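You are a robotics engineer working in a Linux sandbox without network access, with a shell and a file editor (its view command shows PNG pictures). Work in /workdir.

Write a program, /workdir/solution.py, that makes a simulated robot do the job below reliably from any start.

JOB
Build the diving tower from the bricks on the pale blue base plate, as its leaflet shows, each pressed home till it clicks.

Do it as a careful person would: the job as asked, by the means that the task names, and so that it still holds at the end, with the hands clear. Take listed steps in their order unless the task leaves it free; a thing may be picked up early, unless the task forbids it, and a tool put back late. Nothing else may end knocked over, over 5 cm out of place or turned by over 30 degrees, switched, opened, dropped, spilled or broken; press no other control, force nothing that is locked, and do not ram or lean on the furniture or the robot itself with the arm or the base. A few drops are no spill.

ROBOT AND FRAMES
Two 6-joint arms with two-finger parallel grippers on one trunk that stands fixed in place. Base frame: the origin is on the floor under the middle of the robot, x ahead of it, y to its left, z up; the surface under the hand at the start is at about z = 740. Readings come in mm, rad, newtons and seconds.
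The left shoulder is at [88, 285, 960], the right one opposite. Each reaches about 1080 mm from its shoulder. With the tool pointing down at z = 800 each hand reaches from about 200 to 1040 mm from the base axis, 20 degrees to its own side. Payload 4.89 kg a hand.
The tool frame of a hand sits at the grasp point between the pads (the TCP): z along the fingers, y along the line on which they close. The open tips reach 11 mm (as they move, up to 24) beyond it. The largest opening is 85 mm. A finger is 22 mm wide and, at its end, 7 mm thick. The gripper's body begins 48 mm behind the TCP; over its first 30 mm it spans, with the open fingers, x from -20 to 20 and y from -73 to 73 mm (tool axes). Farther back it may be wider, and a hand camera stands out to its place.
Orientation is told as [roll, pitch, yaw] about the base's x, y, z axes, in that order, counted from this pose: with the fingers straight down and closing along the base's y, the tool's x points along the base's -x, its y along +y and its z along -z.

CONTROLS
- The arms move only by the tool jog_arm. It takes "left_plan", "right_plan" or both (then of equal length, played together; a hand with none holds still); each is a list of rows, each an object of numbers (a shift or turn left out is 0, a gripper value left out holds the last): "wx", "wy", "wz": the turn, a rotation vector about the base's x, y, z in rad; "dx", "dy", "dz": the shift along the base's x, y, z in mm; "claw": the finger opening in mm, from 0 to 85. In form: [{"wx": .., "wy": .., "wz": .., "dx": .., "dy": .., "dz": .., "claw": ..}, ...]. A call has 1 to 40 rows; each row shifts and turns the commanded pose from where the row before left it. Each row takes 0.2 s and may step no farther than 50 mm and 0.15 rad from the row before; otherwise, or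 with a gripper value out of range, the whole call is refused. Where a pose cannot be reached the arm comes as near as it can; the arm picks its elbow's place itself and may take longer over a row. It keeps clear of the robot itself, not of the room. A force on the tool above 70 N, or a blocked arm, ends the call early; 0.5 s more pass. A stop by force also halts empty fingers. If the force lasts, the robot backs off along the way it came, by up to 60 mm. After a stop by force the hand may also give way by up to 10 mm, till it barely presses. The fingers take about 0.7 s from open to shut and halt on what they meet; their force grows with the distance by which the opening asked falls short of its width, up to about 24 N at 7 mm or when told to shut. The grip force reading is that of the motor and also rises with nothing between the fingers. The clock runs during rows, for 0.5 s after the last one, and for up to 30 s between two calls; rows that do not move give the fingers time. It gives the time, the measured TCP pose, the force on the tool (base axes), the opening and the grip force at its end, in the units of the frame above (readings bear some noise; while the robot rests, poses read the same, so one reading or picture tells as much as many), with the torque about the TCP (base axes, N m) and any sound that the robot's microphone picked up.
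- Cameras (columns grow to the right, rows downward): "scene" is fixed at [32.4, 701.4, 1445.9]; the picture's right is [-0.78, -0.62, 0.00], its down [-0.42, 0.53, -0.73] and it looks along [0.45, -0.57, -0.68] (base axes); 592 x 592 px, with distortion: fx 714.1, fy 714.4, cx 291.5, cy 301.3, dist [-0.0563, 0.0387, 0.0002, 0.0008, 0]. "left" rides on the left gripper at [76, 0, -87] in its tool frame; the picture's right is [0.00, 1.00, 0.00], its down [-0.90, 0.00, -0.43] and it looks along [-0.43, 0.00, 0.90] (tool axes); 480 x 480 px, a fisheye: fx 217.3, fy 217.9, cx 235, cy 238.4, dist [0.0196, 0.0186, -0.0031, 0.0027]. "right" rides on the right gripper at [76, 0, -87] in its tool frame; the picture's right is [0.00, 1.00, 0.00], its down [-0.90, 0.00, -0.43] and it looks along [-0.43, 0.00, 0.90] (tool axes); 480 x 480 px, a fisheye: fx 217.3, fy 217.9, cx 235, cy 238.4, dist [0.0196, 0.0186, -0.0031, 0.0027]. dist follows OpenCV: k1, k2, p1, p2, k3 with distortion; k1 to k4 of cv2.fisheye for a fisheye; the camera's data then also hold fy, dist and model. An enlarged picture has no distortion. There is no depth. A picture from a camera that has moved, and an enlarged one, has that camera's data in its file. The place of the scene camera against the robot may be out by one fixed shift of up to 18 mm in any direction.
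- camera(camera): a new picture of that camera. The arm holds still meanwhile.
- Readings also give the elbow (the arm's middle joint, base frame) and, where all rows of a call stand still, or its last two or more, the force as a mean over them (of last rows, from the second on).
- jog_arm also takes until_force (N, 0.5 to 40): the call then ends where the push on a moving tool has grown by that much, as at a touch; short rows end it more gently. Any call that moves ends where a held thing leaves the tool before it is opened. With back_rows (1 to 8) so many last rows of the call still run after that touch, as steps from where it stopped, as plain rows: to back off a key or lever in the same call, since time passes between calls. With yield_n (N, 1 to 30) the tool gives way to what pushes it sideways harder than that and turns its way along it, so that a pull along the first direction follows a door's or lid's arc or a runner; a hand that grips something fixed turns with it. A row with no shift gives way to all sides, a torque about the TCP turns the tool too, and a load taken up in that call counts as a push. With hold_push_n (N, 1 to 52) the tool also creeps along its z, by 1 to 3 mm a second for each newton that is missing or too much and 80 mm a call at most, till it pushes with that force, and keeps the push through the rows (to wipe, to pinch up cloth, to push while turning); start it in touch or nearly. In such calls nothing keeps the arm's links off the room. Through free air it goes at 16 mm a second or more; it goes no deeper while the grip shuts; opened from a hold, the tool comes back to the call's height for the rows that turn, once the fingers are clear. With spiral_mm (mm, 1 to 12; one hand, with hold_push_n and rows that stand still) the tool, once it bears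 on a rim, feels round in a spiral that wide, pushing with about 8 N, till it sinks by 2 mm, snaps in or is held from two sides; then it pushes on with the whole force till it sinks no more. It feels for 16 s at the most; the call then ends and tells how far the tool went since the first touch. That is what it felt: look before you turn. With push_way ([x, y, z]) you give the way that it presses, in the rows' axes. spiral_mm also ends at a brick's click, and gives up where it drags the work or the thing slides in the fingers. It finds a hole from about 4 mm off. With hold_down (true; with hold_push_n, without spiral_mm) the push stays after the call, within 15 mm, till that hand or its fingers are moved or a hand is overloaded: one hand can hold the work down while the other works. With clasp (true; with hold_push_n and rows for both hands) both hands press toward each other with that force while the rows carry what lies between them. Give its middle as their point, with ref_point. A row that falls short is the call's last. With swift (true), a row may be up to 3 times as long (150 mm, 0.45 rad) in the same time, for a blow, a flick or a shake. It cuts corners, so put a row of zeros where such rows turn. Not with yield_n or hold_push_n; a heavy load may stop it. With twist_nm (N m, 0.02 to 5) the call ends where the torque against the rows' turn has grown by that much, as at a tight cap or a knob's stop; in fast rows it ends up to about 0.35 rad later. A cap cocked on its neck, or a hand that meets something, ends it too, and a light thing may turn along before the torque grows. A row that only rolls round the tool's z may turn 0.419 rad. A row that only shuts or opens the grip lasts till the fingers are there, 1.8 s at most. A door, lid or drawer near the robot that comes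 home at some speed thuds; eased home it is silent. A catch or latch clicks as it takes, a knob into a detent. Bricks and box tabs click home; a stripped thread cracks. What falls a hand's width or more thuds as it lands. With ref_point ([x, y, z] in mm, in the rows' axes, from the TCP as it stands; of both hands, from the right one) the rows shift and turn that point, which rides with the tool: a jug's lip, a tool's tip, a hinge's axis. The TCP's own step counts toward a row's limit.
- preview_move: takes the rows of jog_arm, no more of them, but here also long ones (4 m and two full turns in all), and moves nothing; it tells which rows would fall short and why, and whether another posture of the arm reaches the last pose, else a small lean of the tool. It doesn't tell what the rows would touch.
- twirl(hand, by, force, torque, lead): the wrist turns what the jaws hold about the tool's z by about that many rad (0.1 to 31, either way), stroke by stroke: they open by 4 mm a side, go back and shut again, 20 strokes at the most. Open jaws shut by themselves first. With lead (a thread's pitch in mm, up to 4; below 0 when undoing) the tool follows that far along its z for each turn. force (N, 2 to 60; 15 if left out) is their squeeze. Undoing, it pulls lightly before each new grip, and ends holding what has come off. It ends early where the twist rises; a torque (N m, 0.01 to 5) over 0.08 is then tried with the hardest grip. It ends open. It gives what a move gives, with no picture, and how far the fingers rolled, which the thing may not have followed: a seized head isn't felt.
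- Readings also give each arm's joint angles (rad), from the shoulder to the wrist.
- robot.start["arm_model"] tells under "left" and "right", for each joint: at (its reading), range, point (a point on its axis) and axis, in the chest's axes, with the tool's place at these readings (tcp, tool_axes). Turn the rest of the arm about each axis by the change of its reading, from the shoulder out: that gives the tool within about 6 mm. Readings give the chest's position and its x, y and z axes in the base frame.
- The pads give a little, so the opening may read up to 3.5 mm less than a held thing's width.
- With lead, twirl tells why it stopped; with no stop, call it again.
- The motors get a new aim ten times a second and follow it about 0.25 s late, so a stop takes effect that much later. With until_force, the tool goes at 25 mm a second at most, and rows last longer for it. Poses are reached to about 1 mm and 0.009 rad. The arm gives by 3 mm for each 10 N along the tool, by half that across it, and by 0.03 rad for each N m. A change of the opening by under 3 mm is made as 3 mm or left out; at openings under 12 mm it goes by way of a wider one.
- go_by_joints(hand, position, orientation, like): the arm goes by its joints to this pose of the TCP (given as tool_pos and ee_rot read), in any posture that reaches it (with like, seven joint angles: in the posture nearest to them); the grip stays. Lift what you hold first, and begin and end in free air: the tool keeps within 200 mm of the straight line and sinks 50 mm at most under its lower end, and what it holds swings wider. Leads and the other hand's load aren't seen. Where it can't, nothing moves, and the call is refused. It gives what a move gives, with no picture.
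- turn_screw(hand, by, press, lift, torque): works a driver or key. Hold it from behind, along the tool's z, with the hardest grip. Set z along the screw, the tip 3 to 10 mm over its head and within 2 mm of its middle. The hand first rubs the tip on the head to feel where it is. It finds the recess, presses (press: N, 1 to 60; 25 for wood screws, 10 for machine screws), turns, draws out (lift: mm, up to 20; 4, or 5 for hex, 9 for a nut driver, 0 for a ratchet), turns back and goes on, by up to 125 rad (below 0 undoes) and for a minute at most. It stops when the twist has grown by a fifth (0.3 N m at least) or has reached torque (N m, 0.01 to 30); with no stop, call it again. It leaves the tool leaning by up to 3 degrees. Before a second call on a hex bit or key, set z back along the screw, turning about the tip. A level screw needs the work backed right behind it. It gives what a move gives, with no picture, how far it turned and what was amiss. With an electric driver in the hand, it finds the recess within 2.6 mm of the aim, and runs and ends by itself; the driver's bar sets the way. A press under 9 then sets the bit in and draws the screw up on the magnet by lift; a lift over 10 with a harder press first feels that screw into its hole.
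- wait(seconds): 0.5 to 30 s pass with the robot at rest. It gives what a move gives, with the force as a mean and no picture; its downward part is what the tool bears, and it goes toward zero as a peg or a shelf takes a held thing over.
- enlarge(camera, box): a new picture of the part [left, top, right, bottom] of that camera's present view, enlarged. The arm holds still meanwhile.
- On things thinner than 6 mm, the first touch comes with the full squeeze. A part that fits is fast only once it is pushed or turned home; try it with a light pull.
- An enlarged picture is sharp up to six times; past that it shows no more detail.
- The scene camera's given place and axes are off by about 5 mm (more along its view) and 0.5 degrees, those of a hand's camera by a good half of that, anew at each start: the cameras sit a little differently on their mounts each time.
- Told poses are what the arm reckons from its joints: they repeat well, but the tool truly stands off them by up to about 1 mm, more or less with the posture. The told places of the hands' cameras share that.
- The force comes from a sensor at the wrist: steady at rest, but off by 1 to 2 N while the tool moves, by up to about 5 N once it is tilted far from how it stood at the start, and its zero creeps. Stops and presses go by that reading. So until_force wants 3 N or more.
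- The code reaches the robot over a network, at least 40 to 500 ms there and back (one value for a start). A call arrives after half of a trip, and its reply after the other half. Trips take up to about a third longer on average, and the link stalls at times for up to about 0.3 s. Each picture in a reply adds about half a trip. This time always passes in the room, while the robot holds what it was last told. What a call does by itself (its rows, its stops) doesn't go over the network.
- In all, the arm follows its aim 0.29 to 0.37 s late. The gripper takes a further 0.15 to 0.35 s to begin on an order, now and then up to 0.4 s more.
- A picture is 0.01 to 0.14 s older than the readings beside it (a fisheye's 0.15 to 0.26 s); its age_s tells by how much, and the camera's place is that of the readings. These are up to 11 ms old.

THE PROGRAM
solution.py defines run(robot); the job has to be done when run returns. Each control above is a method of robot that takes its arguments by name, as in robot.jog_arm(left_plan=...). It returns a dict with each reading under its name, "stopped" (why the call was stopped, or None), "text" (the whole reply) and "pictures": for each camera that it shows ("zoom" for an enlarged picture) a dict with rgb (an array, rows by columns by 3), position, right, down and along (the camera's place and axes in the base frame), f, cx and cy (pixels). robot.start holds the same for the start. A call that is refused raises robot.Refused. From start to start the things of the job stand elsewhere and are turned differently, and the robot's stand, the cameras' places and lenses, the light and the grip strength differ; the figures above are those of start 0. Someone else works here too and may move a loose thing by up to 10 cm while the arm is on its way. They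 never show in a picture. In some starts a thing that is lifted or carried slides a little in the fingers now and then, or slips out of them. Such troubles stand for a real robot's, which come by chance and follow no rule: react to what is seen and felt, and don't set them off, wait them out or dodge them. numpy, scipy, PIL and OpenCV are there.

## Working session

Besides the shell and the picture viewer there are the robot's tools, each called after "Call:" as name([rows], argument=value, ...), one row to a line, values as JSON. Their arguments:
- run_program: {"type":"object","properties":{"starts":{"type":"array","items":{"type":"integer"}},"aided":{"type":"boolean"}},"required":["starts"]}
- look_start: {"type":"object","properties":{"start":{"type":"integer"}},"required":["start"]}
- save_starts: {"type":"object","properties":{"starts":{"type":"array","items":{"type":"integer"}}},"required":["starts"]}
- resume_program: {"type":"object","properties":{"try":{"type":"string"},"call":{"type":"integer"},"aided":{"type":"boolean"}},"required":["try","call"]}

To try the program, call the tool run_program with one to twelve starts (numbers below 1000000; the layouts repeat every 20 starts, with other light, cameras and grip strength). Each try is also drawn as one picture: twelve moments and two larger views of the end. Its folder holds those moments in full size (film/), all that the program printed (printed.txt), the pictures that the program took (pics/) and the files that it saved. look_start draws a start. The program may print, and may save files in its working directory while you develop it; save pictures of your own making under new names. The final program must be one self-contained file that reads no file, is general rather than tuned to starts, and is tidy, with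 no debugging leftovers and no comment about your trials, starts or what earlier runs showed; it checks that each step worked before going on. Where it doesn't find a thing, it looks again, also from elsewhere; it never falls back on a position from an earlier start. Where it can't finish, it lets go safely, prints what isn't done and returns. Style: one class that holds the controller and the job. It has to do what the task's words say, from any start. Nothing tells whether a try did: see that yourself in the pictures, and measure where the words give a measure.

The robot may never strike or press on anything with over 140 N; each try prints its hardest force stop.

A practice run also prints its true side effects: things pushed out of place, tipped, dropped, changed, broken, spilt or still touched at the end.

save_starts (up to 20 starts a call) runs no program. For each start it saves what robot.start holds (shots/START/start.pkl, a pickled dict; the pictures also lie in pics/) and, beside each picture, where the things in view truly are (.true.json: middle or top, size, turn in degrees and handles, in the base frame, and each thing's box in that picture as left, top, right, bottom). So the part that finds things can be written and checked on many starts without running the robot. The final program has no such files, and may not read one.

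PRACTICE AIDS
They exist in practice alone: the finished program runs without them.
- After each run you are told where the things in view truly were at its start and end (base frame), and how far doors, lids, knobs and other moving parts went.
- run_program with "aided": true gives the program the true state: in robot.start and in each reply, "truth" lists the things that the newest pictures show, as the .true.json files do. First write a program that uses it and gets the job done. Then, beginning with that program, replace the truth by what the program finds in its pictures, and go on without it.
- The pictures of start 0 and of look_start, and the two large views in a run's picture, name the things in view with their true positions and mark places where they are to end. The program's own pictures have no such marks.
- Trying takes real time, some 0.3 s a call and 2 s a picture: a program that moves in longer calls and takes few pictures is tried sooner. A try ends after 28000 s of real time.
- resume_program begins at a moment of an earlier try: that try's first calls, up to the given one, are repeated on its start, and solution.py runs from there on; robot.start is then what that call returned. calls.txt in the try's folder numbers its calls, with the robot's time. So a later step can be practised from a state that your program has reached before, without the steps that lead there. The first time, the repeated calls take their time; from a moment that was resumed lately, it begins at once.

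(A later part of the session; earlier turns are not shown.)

Call:
run_program(starts=[18])

```text
start 18: the program ran to its end; ended at 20 s after 41 calls; force stops 0; side effects: none; picture: runs/006_start18/film.png
truly, at the start (base frame, mm): light blue base plate middle [398.0, 138.0, 751.0], turned -80.0 degrees; white two-by-four brick middle [243.0, 151.0, 758.0], turned -72.0 degrees; red two-by-four brick middle [248.0, 276.0, 758.0], turned 76.0 degrees; white two-by-four brick middle [534.0, 244.0, 758.0], turned -86.0 degrees; yellow two-by-six building plate middle [383.0, 318.0, 751.0], turned 40.0 degrees; red two-by-two sloped brick middle [499.0, 33.0, 758.0], turned -153.0 degrees; red two-by-four brick middle [395.0, -36.0, 758.0], turned 151.0 degrees; yellow two-by-six building plate middle [227.0, -22.0, 750.0], turned 52.0 degrees; orange two-by-three building plate middle [529.0, -79.0, 751.0], turned 43.0 degrees; green two-by-two brick middle [282.0, 493.0, 752.0], turned -137.0 degrees; green two-by-two sloped brick middle [274.0, 81.0, 758.0], turned -45.0 degrees; diving tower leaflet middle [723.0, 171.0, 873.0], turned -104.0 degrees; brick work board middle [390.0, 120.0, 743.0], turned -90.0 degrees
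truly, at the end (base frame, mm): light blue base plate middle [398.0, 138.0, 751.0], turned -80.0 degrees; white two-by-four brick middle [243.0, 151.0, 758.0], turned -72.0 degrees; red two-by-four brick middle [248.0, 276.0, 758.0], turned 76.0 degrees; white two-by-four brick middle [534.0, 244.0, 758.0], turned -86.0 degrees; yellow two-by-six building plate middle [383.0, 318.0, 751.0], turned 40.0 degrees; red two-by-two sloped brick middle [499.0, 33.0, 758.0], turned -153.0 degrees; red two-by-four brick middle [395.0, -36.0, 758.0], turned 151.0 degrees; yellow two-by-six building plate middle [227.0, -22.0, 750.0], turned 52.0 degrees; orange two-by-three building plate middle [529.0, -79.0, 751.0], turned 43.0 degrees; green two-by-two brick middle [282.0, 493.0, 752.0], turned -137.0 degrees; green two-by-two sloped brick middle [274.0, 81.0, 758.0], turned -45.0 degrees; striped lifebuoy middle [475.0, -545.0, 746.0], turned -90.0 degrees; wire ladder middle [533.0, -555.0, 764.0], turned -90.0 degrees; slide tower middle [525.0, -480.0, 781.0], turned -90.0 degrees; brick work board middle [390.0, 120.0, 743.0], turned -90.0 degrees; tower staircase middle [525.0, -400.0, 775.0], turned -90.0 degrees
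 271, 777] 133 left hand would fall short: row 2 (row 2: the arm would meet the robot's body; short by 70.0 mm and 0.0 rad; another posture of the arm reaches the last pose)
[233, 271, 777] 0 left hand would fall short: row 2 (row 2: the arm would meet the robot's body; short by 90.0 mm and 0.0 rad; another posture of the arm reaches the last pose)
[260, 271, 777] -137 left hand would fall short: row 2 (row 2: the arm would meet the robot's body; short by 49.0 mm and 0.0 rad; no clear posture reaches the last pose from here; it does with the tool turned by [0.192, 0.175, 0.0] rad about the base axes)
[260, 271, 777] -47 left hand would fall short: row 2 (row 2: the arm would meet the robot's body; short by 47.0 mm and 0.0 rad; no clear posture reaches the last pose from here; it does with the tool turned by [0.017, 0.262, 0.0] rad about the base axes)
[260, 271, 777] 43 left hand would fall short: row 2 (row 2: the arm would meet the robot's body; short by 47.0 mm and 0.0 rad; no clear posture reaches the last pose from here; it does with the tool turned by [-0.192, -0.175, 0.0] rad about the base axes)
[260, 271, 777] 133 left hand would fall short: row 2 (row 2: the arm would meet the robot's body; short by 49.0 mm and 0.0 rad; no clear posture reaches the last pose from here; it does with the tool turned by [0.175, -0.192, 0.0] rad about the base axes)
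[260, 271, 777] 0 left hand would fall short: row 2 (row 2: the arm would meet the robot's body; short by 47.0 mm and 0.0 rad; no clear posture reaches the last pose from here; it does with the tool turned by [-0.262, 0.0, 0.0] rad about the base axes)
940 every row is in reach
960 every row is in reach
970 every row is in reach
980 left hand would fall short: row 1, 2 (row 1: joint 3 at its end (1 is at the shoulder); short by 13.0 mm and 0.0 rad; another posture of the arm reaches the last pose)
990 left hand would fall short: row 1, 2 (row 1: joint 3 at its end (1 is at the shoulder); short by 24.0 mm and 0.0 rad; no clear posture reaches the last pose from here; it does with the tool turned by [0.367, -0.367, 0.0] rad about the base axes)
[230, -293, 777] left hand would fall short: row 1, 2 (row 1: the arm would meet the other arm; short by 76.0 mm and 0.0 rad; no clear posture reaches the last pose from here; it does with the tool turned by [-0.524, 0.0, 0.0] rad about the base axes)
[400, -300, 777] every row is in reach
[500, -200, 777] every row is in reach
[214, -124, 777] every row is in reach
```

```bash
cd /workdir; d=$(ls -d runs/* | tail -1); cut -c1-300 $d/printed.txt | sed 's/\["left joints allow a turn about the tool.s z of"\]//'
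```

```text
jog right {} t 3.8 pos [379.5, -600.2, 1050.1] rot [0.004, -0.001, 0.0] F [0.1, 0.3, 0.0] T [-0.06, 0.03, 0.0] w 85.0 0.1 stop None ["right joints allow a turn about the tool's z of"] None [] 2.4s
jog left {} t 5.5 pos [399.2, 420.3, 899.9] rot [0.0, -0.002, 0.0] F [-0.3, -0.1, 0.4] T [0.03, -0.06, 0.01] w 85.0 0.0 stop None  None [] 1.1s
[282, 493, 777] -137 left hand would fall short: row 1, 2 (row 1: joint 6 at its end (1 is at the shoulder); short by 12.0 mm and 0.209 rad; another posture of the arm reaches the last pose)
[282, 493, 777] -47 left hand would fall short: row 2 (row 2: the arm would meet the robot's body; short by 65.0 mm and 0.0 rad; another posture of the arm reaches the last pose)
[282, 493, 777] 43 left hand would fall short: row 2 (row 2: the arm would meet the robot's body; short by 64.0 mm and 0.0 rad; another posture of the arm reaches the last pose)
[282, 493, 777] 133 left hand would fall short: row 2 (row 2: the arm would meet the robot's body; short by 65.0 mm and 0.0 rad; another posture of the arm reaches the last pose)
[282, 493, 777] 0 left hand would fall short: row 2 (row 2: the arm would meet the robot's body; short by 64.0 mm and 0.0 rad; another posture of the arm reaches the last pose)
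[310, 420, 777] -137 left hand would fall short: row 2 (row 2: the arm would meet the robot's body; short by 47.0 mm and 0.0 rad; no clear posture reaches the last pose from here; it does with the tool turned by [0.192, 0.175, 0.0] rad about the base axes)
[310, 420, 777] -47 left hand would fall short: row 2 (row 2: the arm would meet the robot's body; short by 46.0 mm and 0.0 rad; no clear posture reaches the last pose from here; it does with the tool turned by [-0.175, 0.192, 0.0] rad about the base axes)
[310, 420, 777] 43 left hand would fall short: row 2 (row 2: the arm would meet the robot's body; short by 46.0 mm and 0.0 rad; no clear posture reaches the last pose from here; it does with the tool turned by [-0.192, -0.175, 0.0] rad about the base axes)
[310, 420, 777] 133 left hand would fall short: row 2 (row 2: the arm would meet the robot's body; short by 47.0 mm and 0.0 rad; no clear posture reaches the last pose from here; it does with the tool turned by [0.175, -0.192, 0.0] rad about the base axes)
[310, 420, 777] 0 left hand would fall short: row 2 (row 2: the arm would meet the robot's body; short by 46.0 mm and 0.0 rad; no clear posture reaches the last pose from here; it does with the tool turned by [-0.192, 0.192, 0.0] rad about the base axes)
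[290, 420, 777] -137 left hand would fall short: row 2 (row 2: the arm would meet the robot's body; short by 69.0 mm and 0.0 rad; another posture of the arm reaches the last pose)
[290, 420, 777] -47 left hand would fall short: row 2 (row 2: the arm would meet the robot's body; short by 68.0 mm and 0.0 rad; another posture of the arm reaches the last pose)
[290, 420, 777] 43 left hand would fall short: row 2 (row 2: the arm would meet the robot's body; short by 68.0 mm and 0.0 rad; another posture of the arm reaches the last pose)
[290, 420, 777] 133 left hand would fall short: row 2 (row 2: the arm would meet the robot's body; short by 69.0 mm and 0.0 rad; another posture of the arm reaches the last pose)
[290, 420, 777] 0 left hand would fall short: row 2 (row 2: the arm would meet the robot's body; short by 68.0 mm and 0.0 rad; another posture of the arm reaches the last pose)
[270, 420, 777] -137 left hand would fall short: row 2 (row 2: the arm would meet the robot's body; short by 92.0 mm and 0.0 rad; another posture of the arm reaches the last pose)
[270, 420, 777] -47 left hand would fall short: row 2 (row 2: the arm would meet the robot's body; short by 85.0 mm and 0.0 rad; another posture of the arm reaches the last pose)
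[270, 420, 777] 43 left hand would fall short: row 1, 2 (row 1: the arm would meet the robot's body; short by 9.0 mm and 0.052 rad; no clear posture reaches the last pose from here; it does with the tool turned by [0.017, 0.262, 0.0] rad about the base axes)
[270, 420, 777] 133 left hand would fall short: row 2 (row 2: the arm would meet the robot's body; short by 85.0 mm and 0.0 rad; another posture of the arm reaches the last pose)
[270, 420, 777] 0 left hand would fall short: row 2 (row 2: the arm would meet the robot's body; short by 85.0 mm and 0.0 rad; another posture of the arm reaches the last pose)
[233, 271, 777] -137 left hand would fall short: row 2 (row 2: the arm would meet the robot's body; short by 70.0 mm and 0.0 rad; another posture of the arm reaches the last pose)
[233, 271, 777] -47 left hand would fall short: row 2 (row 2: the arm would meet the robot's body; short by 70.0 mm and 0.0 rad; another posture of the arm reaches the last pose)
[233, 271, 777] 43 left hand would fall short: row 2 (row 2: the arm would meet the robot's body; short by 70.0 mm and 0.0 rad; another posture of the arm reaches the last pose)
[233, 271, 777] 133 left hand would fall short: row 2 (row 2: the arm would meet the robot's body; short by 70.0 mm and 0.0 rad; another posture of the arm reaches the last pose)
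[233, 271, 777] 0 left hand would fall short: row 2 (row 2: the arm would meet the robot's body; short by 90.0 mm and 0.0 rad; another posture of the arm reaches the last pose)
[260, 271, 777] -137 left hand would fall short: row 2 (row 2: the arm would meet the robot's body; short by 49.0 mm and 0.0 rad; no clear posture reaches the last pose from here; it does with the tool turned by [0.192, 0.175, 0.0] rad about the base axes)
[260, 271, 777] -47 left hand would fall short: row 2 (row 2: the arm would meet the robot's body; short by 47.0 mm and 0.0 rad; no clear posture reaches the last pose from here; it does with the tool turned by [0.017, 0.262, 0.0] rad about the base axes)
[260, 271, 777] 43 left hand would fall short: row 2 (row 2: the arm would meet the robot's body; short by 47.0 mm and 0.0 rad; no clear posture reaches the last pose from here; it does with the tool turned by [-0.192, -0.175, 0.0] rad about the base axes)
[260, 271, 777] 133 left hand would fall short: row 2 (row 2: the arm would meet the robot's body; short by 49.0 mm and 0.0 rad; no clear posture reaches the last pose from here; it does with the tool turned by [0.175, -0.192, 0.0] rad about the base axes)
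[260, 271, 777] 0 left hand would fall short: row 2 (row 2: the arm would meet the robot's body; short by 47.0 mm and 0.0 rad; no clear posture reaches the last pose from here; it does with the tool turned by [-0.262, 0.0, 0.0] rad about the base axes)
940 every row is in reach
960 every row is in reach
970 every row is in reach
980 left hand would fall short: row 1, 2 (row 1: joint 3 at its end (1 is at the shoulder); short by 13.0 mm and 0.0 rad; another posture of the arm reaches the last pose)
990 left hand would fall short: row 1, 2 (row 1: joint 3 at its end (1 is at the shoulder); short by 24.0 mm and 0.0 rad; no clear posture reaches the last pose from here; it does with the tool turned by [0.367, -0.367, 0.0] rad about the base axes)
[230, -293, 777] left hand would fall short: row 1, 2 (row 1: the arm would meet the other arm; short by 76.0 mm and 0.0 rad; no clear posture reaches the last pose from here; it does with the tool turned by [-0.524, 0.0, 0.0] rad about the base axes)
[400, -300, 777] every row is in reach
[500, -200, 777] every row is in reach
[214, -124, 777] every row is in reach
```

View /workdir/dev/m.png

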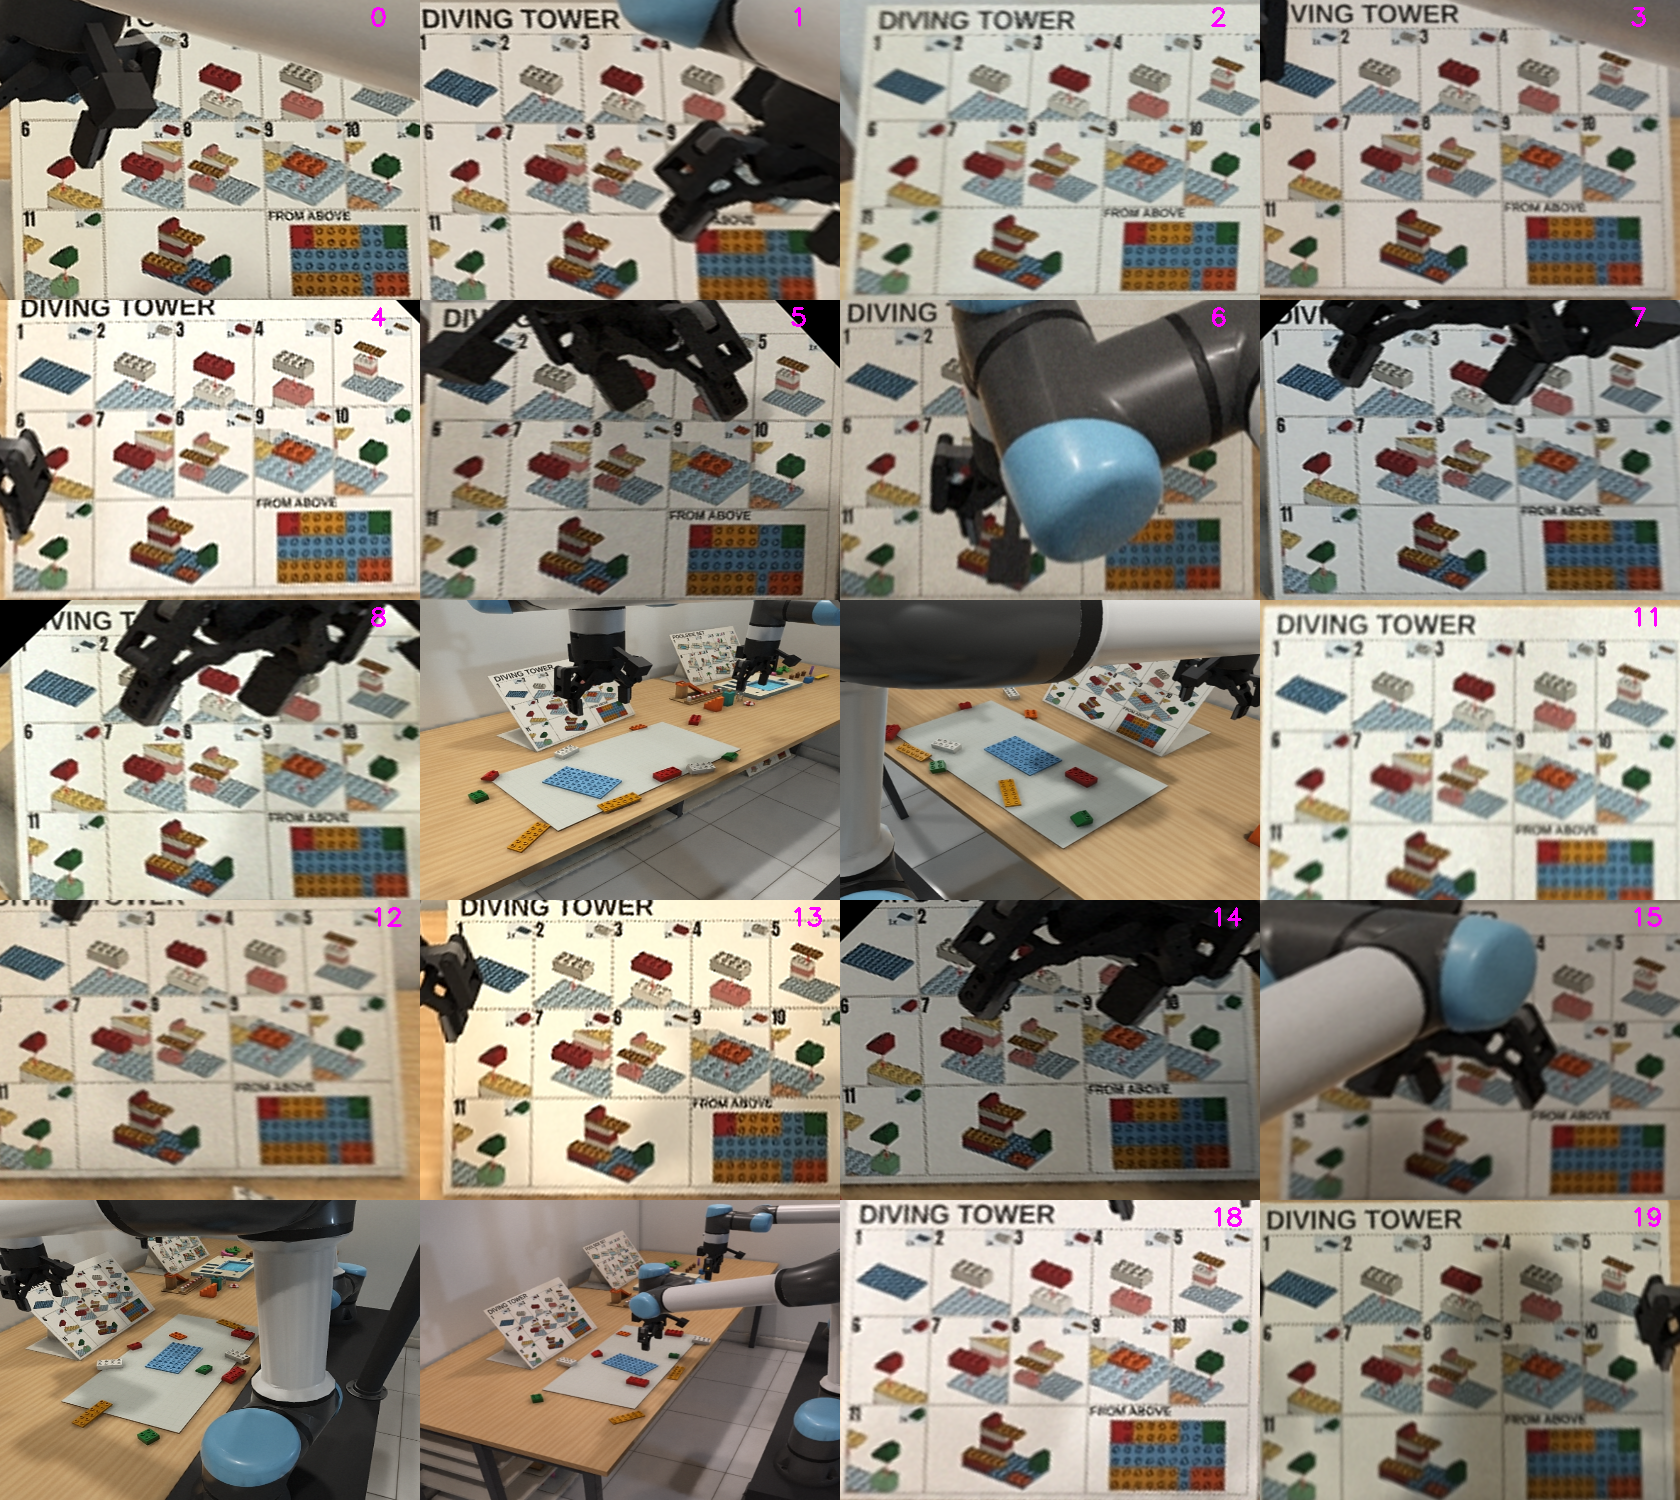

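```bash
cd /workdir; cat > dev/truth.py <<'E'
import json,numpy as np
def things(s):
    T={}
    for c in ['scene','left','right']:
        for t in json.load(open(f'/workdir/shots/{s%20}/pics/000_{c}.true.json'))['things']:
            T[(t['name'],tuple(t['centre']))]=t
    return list(T.values())
E
cd dev; python3 - <<'E'
from truth import *
B={'L':np.array([60,420]),'R':np.array([60,-420])}
import cv2
def rect(t):
    return cv2.boxPoints((tuple(t['centre'][:2]),tuple(t['size'][:2]),t['yaw']))
def gap(a,b):
    A,Bq=rect(a),rect(b)
    return min(min(-cv2.pointPolygonTest(A,tuple(map(float,p)),True) for p in Bq),min(-cv2.pointPolygonTest(Bq,tuple(map(float,p)),True) for p in A))
for s in range(20):
    T=things(s); P=[t for t in T if 'two-by' in t['name']]; base=[t for t in T if 'base' in t['name']][0]
    rb={k:int(np.linalg.norm(base['centre'][:2]-b)) for k,b in B.items()}
    msg=[]
    for t in P:
        r={k:int(np.linalg.norm(t['centre'][:2]-b)) for k,b in B.items()}
        ok=[k for k in r if 305<r[k]<900 and 305+72<rb[k]<900-72]
        if not ok: msg.append((t['name'][:22],t['centre'][:2],r))
    L=[t for t in T if 'diving' in t['name']]
    g=sorted((round(gap(a,b)),a['name'][:18],b['name'][:18]) for i,a in enumerate(P+[base]) for b in (P+[base])[:i])
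    print(s,len(P),rb,msg,'\n     gaps',g[:2],'leaf',min((round(gap(L[0],t)),t['name'][:18]) for t in P) if L else None, 'stair',[min(round(gap(l,t)) for t in P) for l in T if 'stair' in l['name']])
E
```

```text
0 10 {'L': 508, 'R': 633} [] 
     gaps [(41, 'light blue base pl', 'green two-by-two b'), (43, 'yellow two-by-six ', 'red two-by-four br')] leaf (62, 'red two-by-two slo') stair [185]
1 10 {'L': 596, 'R': 552} [] 
     gaps [(38, 'light blue base pl', 'red two-by-two slo'), (38, 'yellow two-by-six ', 'red two-by-four br')] leaf (94, 'red two-by-two slo') stair [120]
2 10 {'L': 502, 'R': 717} [] 
     gaps [(20, 'red two-by-two slo', 'red two-by-four br'), (21, 'green two-by-two s', 'yellow two-by-six ')] leaf (37, 'white two-by-four ') stair [133]
3 10 {'L': 521, 'R': 692} [] 
     gaps [(26, 'yellow two-by-six ', 'white two-by-four '), (40, 'yellow two-by-six ', 'red two-by-four br')] leaf (43, 'orange two-by-thre') stair [156]
4 10 {'L': 592, 'R': 624} [] 
     gaps [(16, 'yellow two-by-six ', 'red two-by-four br'), (28, 'light blue base pl', 'red two-by-two slo')] leaf (37, 'white two-by-four ') stair [181]
5 10 {'L': 402, 'R': 670} [] 
     gaps [(18, 'light blue base pl', 'red two-by-two slo'), (29, 'light blue base pl', 'yellow two-by-six ')] leaf (25, 'white two-by-four ') stair [182]
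6 10 {'L': 465, 'R': 643} [] 
     gaps [(19, 'light blue base pl', 'red two-by-four br'), (44, 'green two-by-two s', 'yellow two-by-six ')] leaf (28, 'orange two-by-thre') stair []
7 10 {'L': 588, 'R': 694} [] 
     gaps [(37, 'light blue base pl', 'white two-by-four '), (45, 'light blue base pl', 'yellow two-by-six ')] leaf (53, 'white two-by-four ') stair [234]
8 10 {'L': 555, 'R': 520} [] 
     gaps [(24, 'yellow two-by-six ', 'white two-by-four '), (27, 'light blue base pl', 'yellow two-by-six ')] leaf (25, 'orange two-by-thre') stair [270]
9 10 {'L': 704, 'R': 887} [('red two-by-four brick', [830.0, -353.0], {'L': 1091, 'R': 772}), ('orange two-by-three bu', [904.0, -173.0], {'L': 1031, 'R': 879})] 
     gaps [(20, 'light blue base pl', 'yellow two-by-six '), (25, 'red two-by-four br', 'white two-by-four ')] leaf None stair [96]
10 10 {'L': 666, 'R': 627} [] 
     gaps [(24, 'yellow two-by-six ', 'white two-by-four '), (31, 'green two-by-two b', 'yellow two-by-six ')] leaf None stair [275]
11 10 {'L': 592, 'R': 507} [] 
     gaps [(12, 'light blue base pl', 'white two-by-four '), (24, 'orange two-by-thre', 'white two-by-four ')] leaf (30, 'white two-by-four ') stair [136]
12 10 {'L': 437, 'R': 700} [] 
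     gaps [(15, 'green two-by-two b', 'yellow two-by-six '), (34, 'yellow two-by-six ', 'red two-by-four br')] leaf (26, 'white two-by-four ') stair []
13 10 {'L': 598, 'R': 564} [] 
     gaps [(26, 'red two-by-two slo', 'white two-by-four '), (28, 'light blue base pl', 'yellow two-by-six ')] leaf (38, 'orange two-by-thre') stair [261]
14 10 {'L': 605, 'R': 481} [] 
     gaps [(34, 'green two-by-two b', 'yellow two-by-six '), (34, 'yellow two-by-six ', 'red two-by-four br')] leaf (28, 'red two-by-two slo') stair [166]
15 10 {'L': 659, 'R': 552} [] 
     gaps [(29, 'light blue base pl', 'white two-by-four '), (34, 'light blue base pl', 'red two-by-two slo')] leaf (73, 'orange two-by-thre') stair [263]
16 10 {'L': 564, 'R': 518} [] 
     gaps [(12, 'yellow two-by-six ', 'red two-by-four br'), (26, 'light blue base pl', 'orange two-by-thre')] leaf None stair [228]
17 10 {'L': 740, 'R': 745} [] 
     gaps [(33, 'light blue base pl', 'red two-by-two slo'), (35, 'light blue base pl', 'red two-by-four br')] leaf None stair []
18 10 {'L': 440, 'R': 652} [('green two-by-two brick', [282.0, 493.0], {'L': 233, 'R': 939})] 
     gaps [(23, 'green two-by-two s', 'white two-by-four '), (33, 'light blue base pl', 'red two-by-two slo')] leaf (60, 'orange two-by-thre') stair []
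19 10 {'L': 564, 'R': 518} [] 
     gaps [(30, 'light blue base pl', 'red two-by-four br'), (56, 'light blue base pl', 'green two-by-two s')] leaf (16, 'red two-by-two slo') stair [207]
```

```bash
cd /workdir; cat > dev/collect.py <<'E'
import numpy as np, cv2, pickle, time
from scipy.spatial.transform import Rotation as Rot
BASE={'left':np.array([60.,420]),'right':np.array([60.,-420])}
def proj(p,X):
    R=np.array([p['right'],p['down'],p['along']]); c=(X-p['position'])@R.T
    r=np.hypot(c[...,0],c[...,1]); t=np.arctan2(r,c[...,2]); k=p['dist']
    s=t*(1+k[0]*t**2+k[1]*t**4+k[2]*t**6+k[3]*t**8)/np.maximum(r,1e-9)
    return np.stack([p['f']*s*c[...,0]+p['cx'],p['fy']*s*c[...,1]+p['cy']],-1)
class C:
    def __init__(s,robot):
        s.r=robot; s.last=dict(robot.start); s.data=[]
        s.cmd={h:[np.array(robot.start[h+'_tool_pos'],float),0.] for h in BASE}
    def go(s,claw=None,**T):
        n=1
        for h,(p,y) in T.items():
            n=max(n,int(np.ceil(np.linalg.norm(p-s.cmd[h][0])/48)),int(np.ceil(abs(y-s.cmd[h][1])/0.145)))
        k={}
        for h,(p,y) in T.items():
            d=(p-s.cmd[h][0])/n
            k[h+'_plan']=[dict(dx=d[0],dy=d[1],dz=d[2],wz=(y-s.cmd[h][1])/n) for i in range(n)]
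            if claw is not None: k[h+'_plan'][0]['claw']=claw
            s.cmd[h]=[np.array(p,float),y]
        r=s.r.jog_arm(**k); s.last.update(r)
        for h,(p,y) in T.items():
            if np.linalg.norm(np.array(r[h+'_tool_pos'])-p)>3 or r['stopped']:
                print('short',h,p,r[h+'_tool_pos'],r['stopped'],r['text'][-300:]); s.cmd[h]=[np.array(r[h+'_tool_pos'],float),r[h+'_ee_rot'][2]]
    def rec(s,tag,h,r,**k):
        p=list(r['pictures'].values())[0]
        s.data.append(dict(tag=tag,hand=h,pic=p,truth=r['truth'],pos=s.last[h+'_tool_pos'],rot=s.last[h+'_ee_rot'],width=s.last[h+'_width'],**k)); return p
    def cam(s,tag,h,**k): return s.rec(tag,h,s.r.camera(camera=h),**k)
    def zoom(s,tag,h,full,c,half,**k):
        X=np.array([[c[0]+a*half[0],c[1]+b*half[1],c[2]] for a in(-1,0,1) for b in(-1,0,1)])
        u=proj(full,X); lo=np.clip(u.min(0),0,479); hi=np.clip(u.max(0),0,479)
        box=[int(lo[0]),int(lo[1]),int(hi[0])+1,int(hi[1])+1]
        try: return s.rec(tag,h,s.r.enlarge(camera=h,box=box),box=box,**k)
        except s.r.Refused as e: print('refused',box,e)
def run(robot):
    s=C(robot); A=np.array; t0=time.time()
    T=robot.start['truth']; P=[t for t in T if 'base' in t['name']][0]; c=A(P['centre'])
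    pieces=[t for t in T if 'two-by' in t['name']]
    for dl,dr in((400,-130),(130,-400)):
        s.go(left=(A([c[0]+20,c[1]+dl,990]),0),right=(A([c[0]+20,c[1]+dr,990]),0))
        for h,d in(('left',dl),('right',dr)):
            f=s.cam('survey',h)
            for dx in(-115,125): s.zoom('tile',h,f,[c[0]+dx,c[1]+d,755],(135,160))
            for t in pieces:
                if abs(t['centre'][1]-c[1]-d)<=135: s.zoom('far',h,f,t['centre'],(55,55),thing=t)
    park={'left':A([480.,420,1300]),'right':A([480.,-420,1300])}
    for h,o in(('left','right'),('right','left')):
        s.go(**{o:(park[o],0)})
        mine=[t for t in pieces if (t['centre'][1]>0)==(h=='left') and 300<np.linalg.norm(t['centre'][:2]-BASE[h])<880]
        for t in sorted(mine,key=lambda t:t['centre'][1]):
            y=(np.radians(t['yaw'])+np.pi/2)%np.pi-np.pi/2
            s.go(claw=46,**{h:(A([*t['centre'][:2],850]),y)})
            f=s.cam('nearfull',h,thing=t); e=t['size'][0]/2+14
            s.zoom('near',h,f,t['centre'],(e,e),thing=t)
        if np.linalg.norm(c[:2]-BASE[h])<850:
            for y in(-1.2,1.2):
                s.go(claw=85,**{h:(A([c[0]+30*np.cos(y),c[1]+30*np.sin(y),850]),y)})
                f=s.cam('platefull',h,thing=P); s.zoom('plate',h,f,c,(75,75),thing=P)
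            s.go(**{h:(A([c[0],c[1],900]),0)})
    pickle.dump(s.data,open('data.pkl','wb')); print('real',time.time()-t0)
E
cp dev/collect.py solution.py
```

```text
(no output)
```

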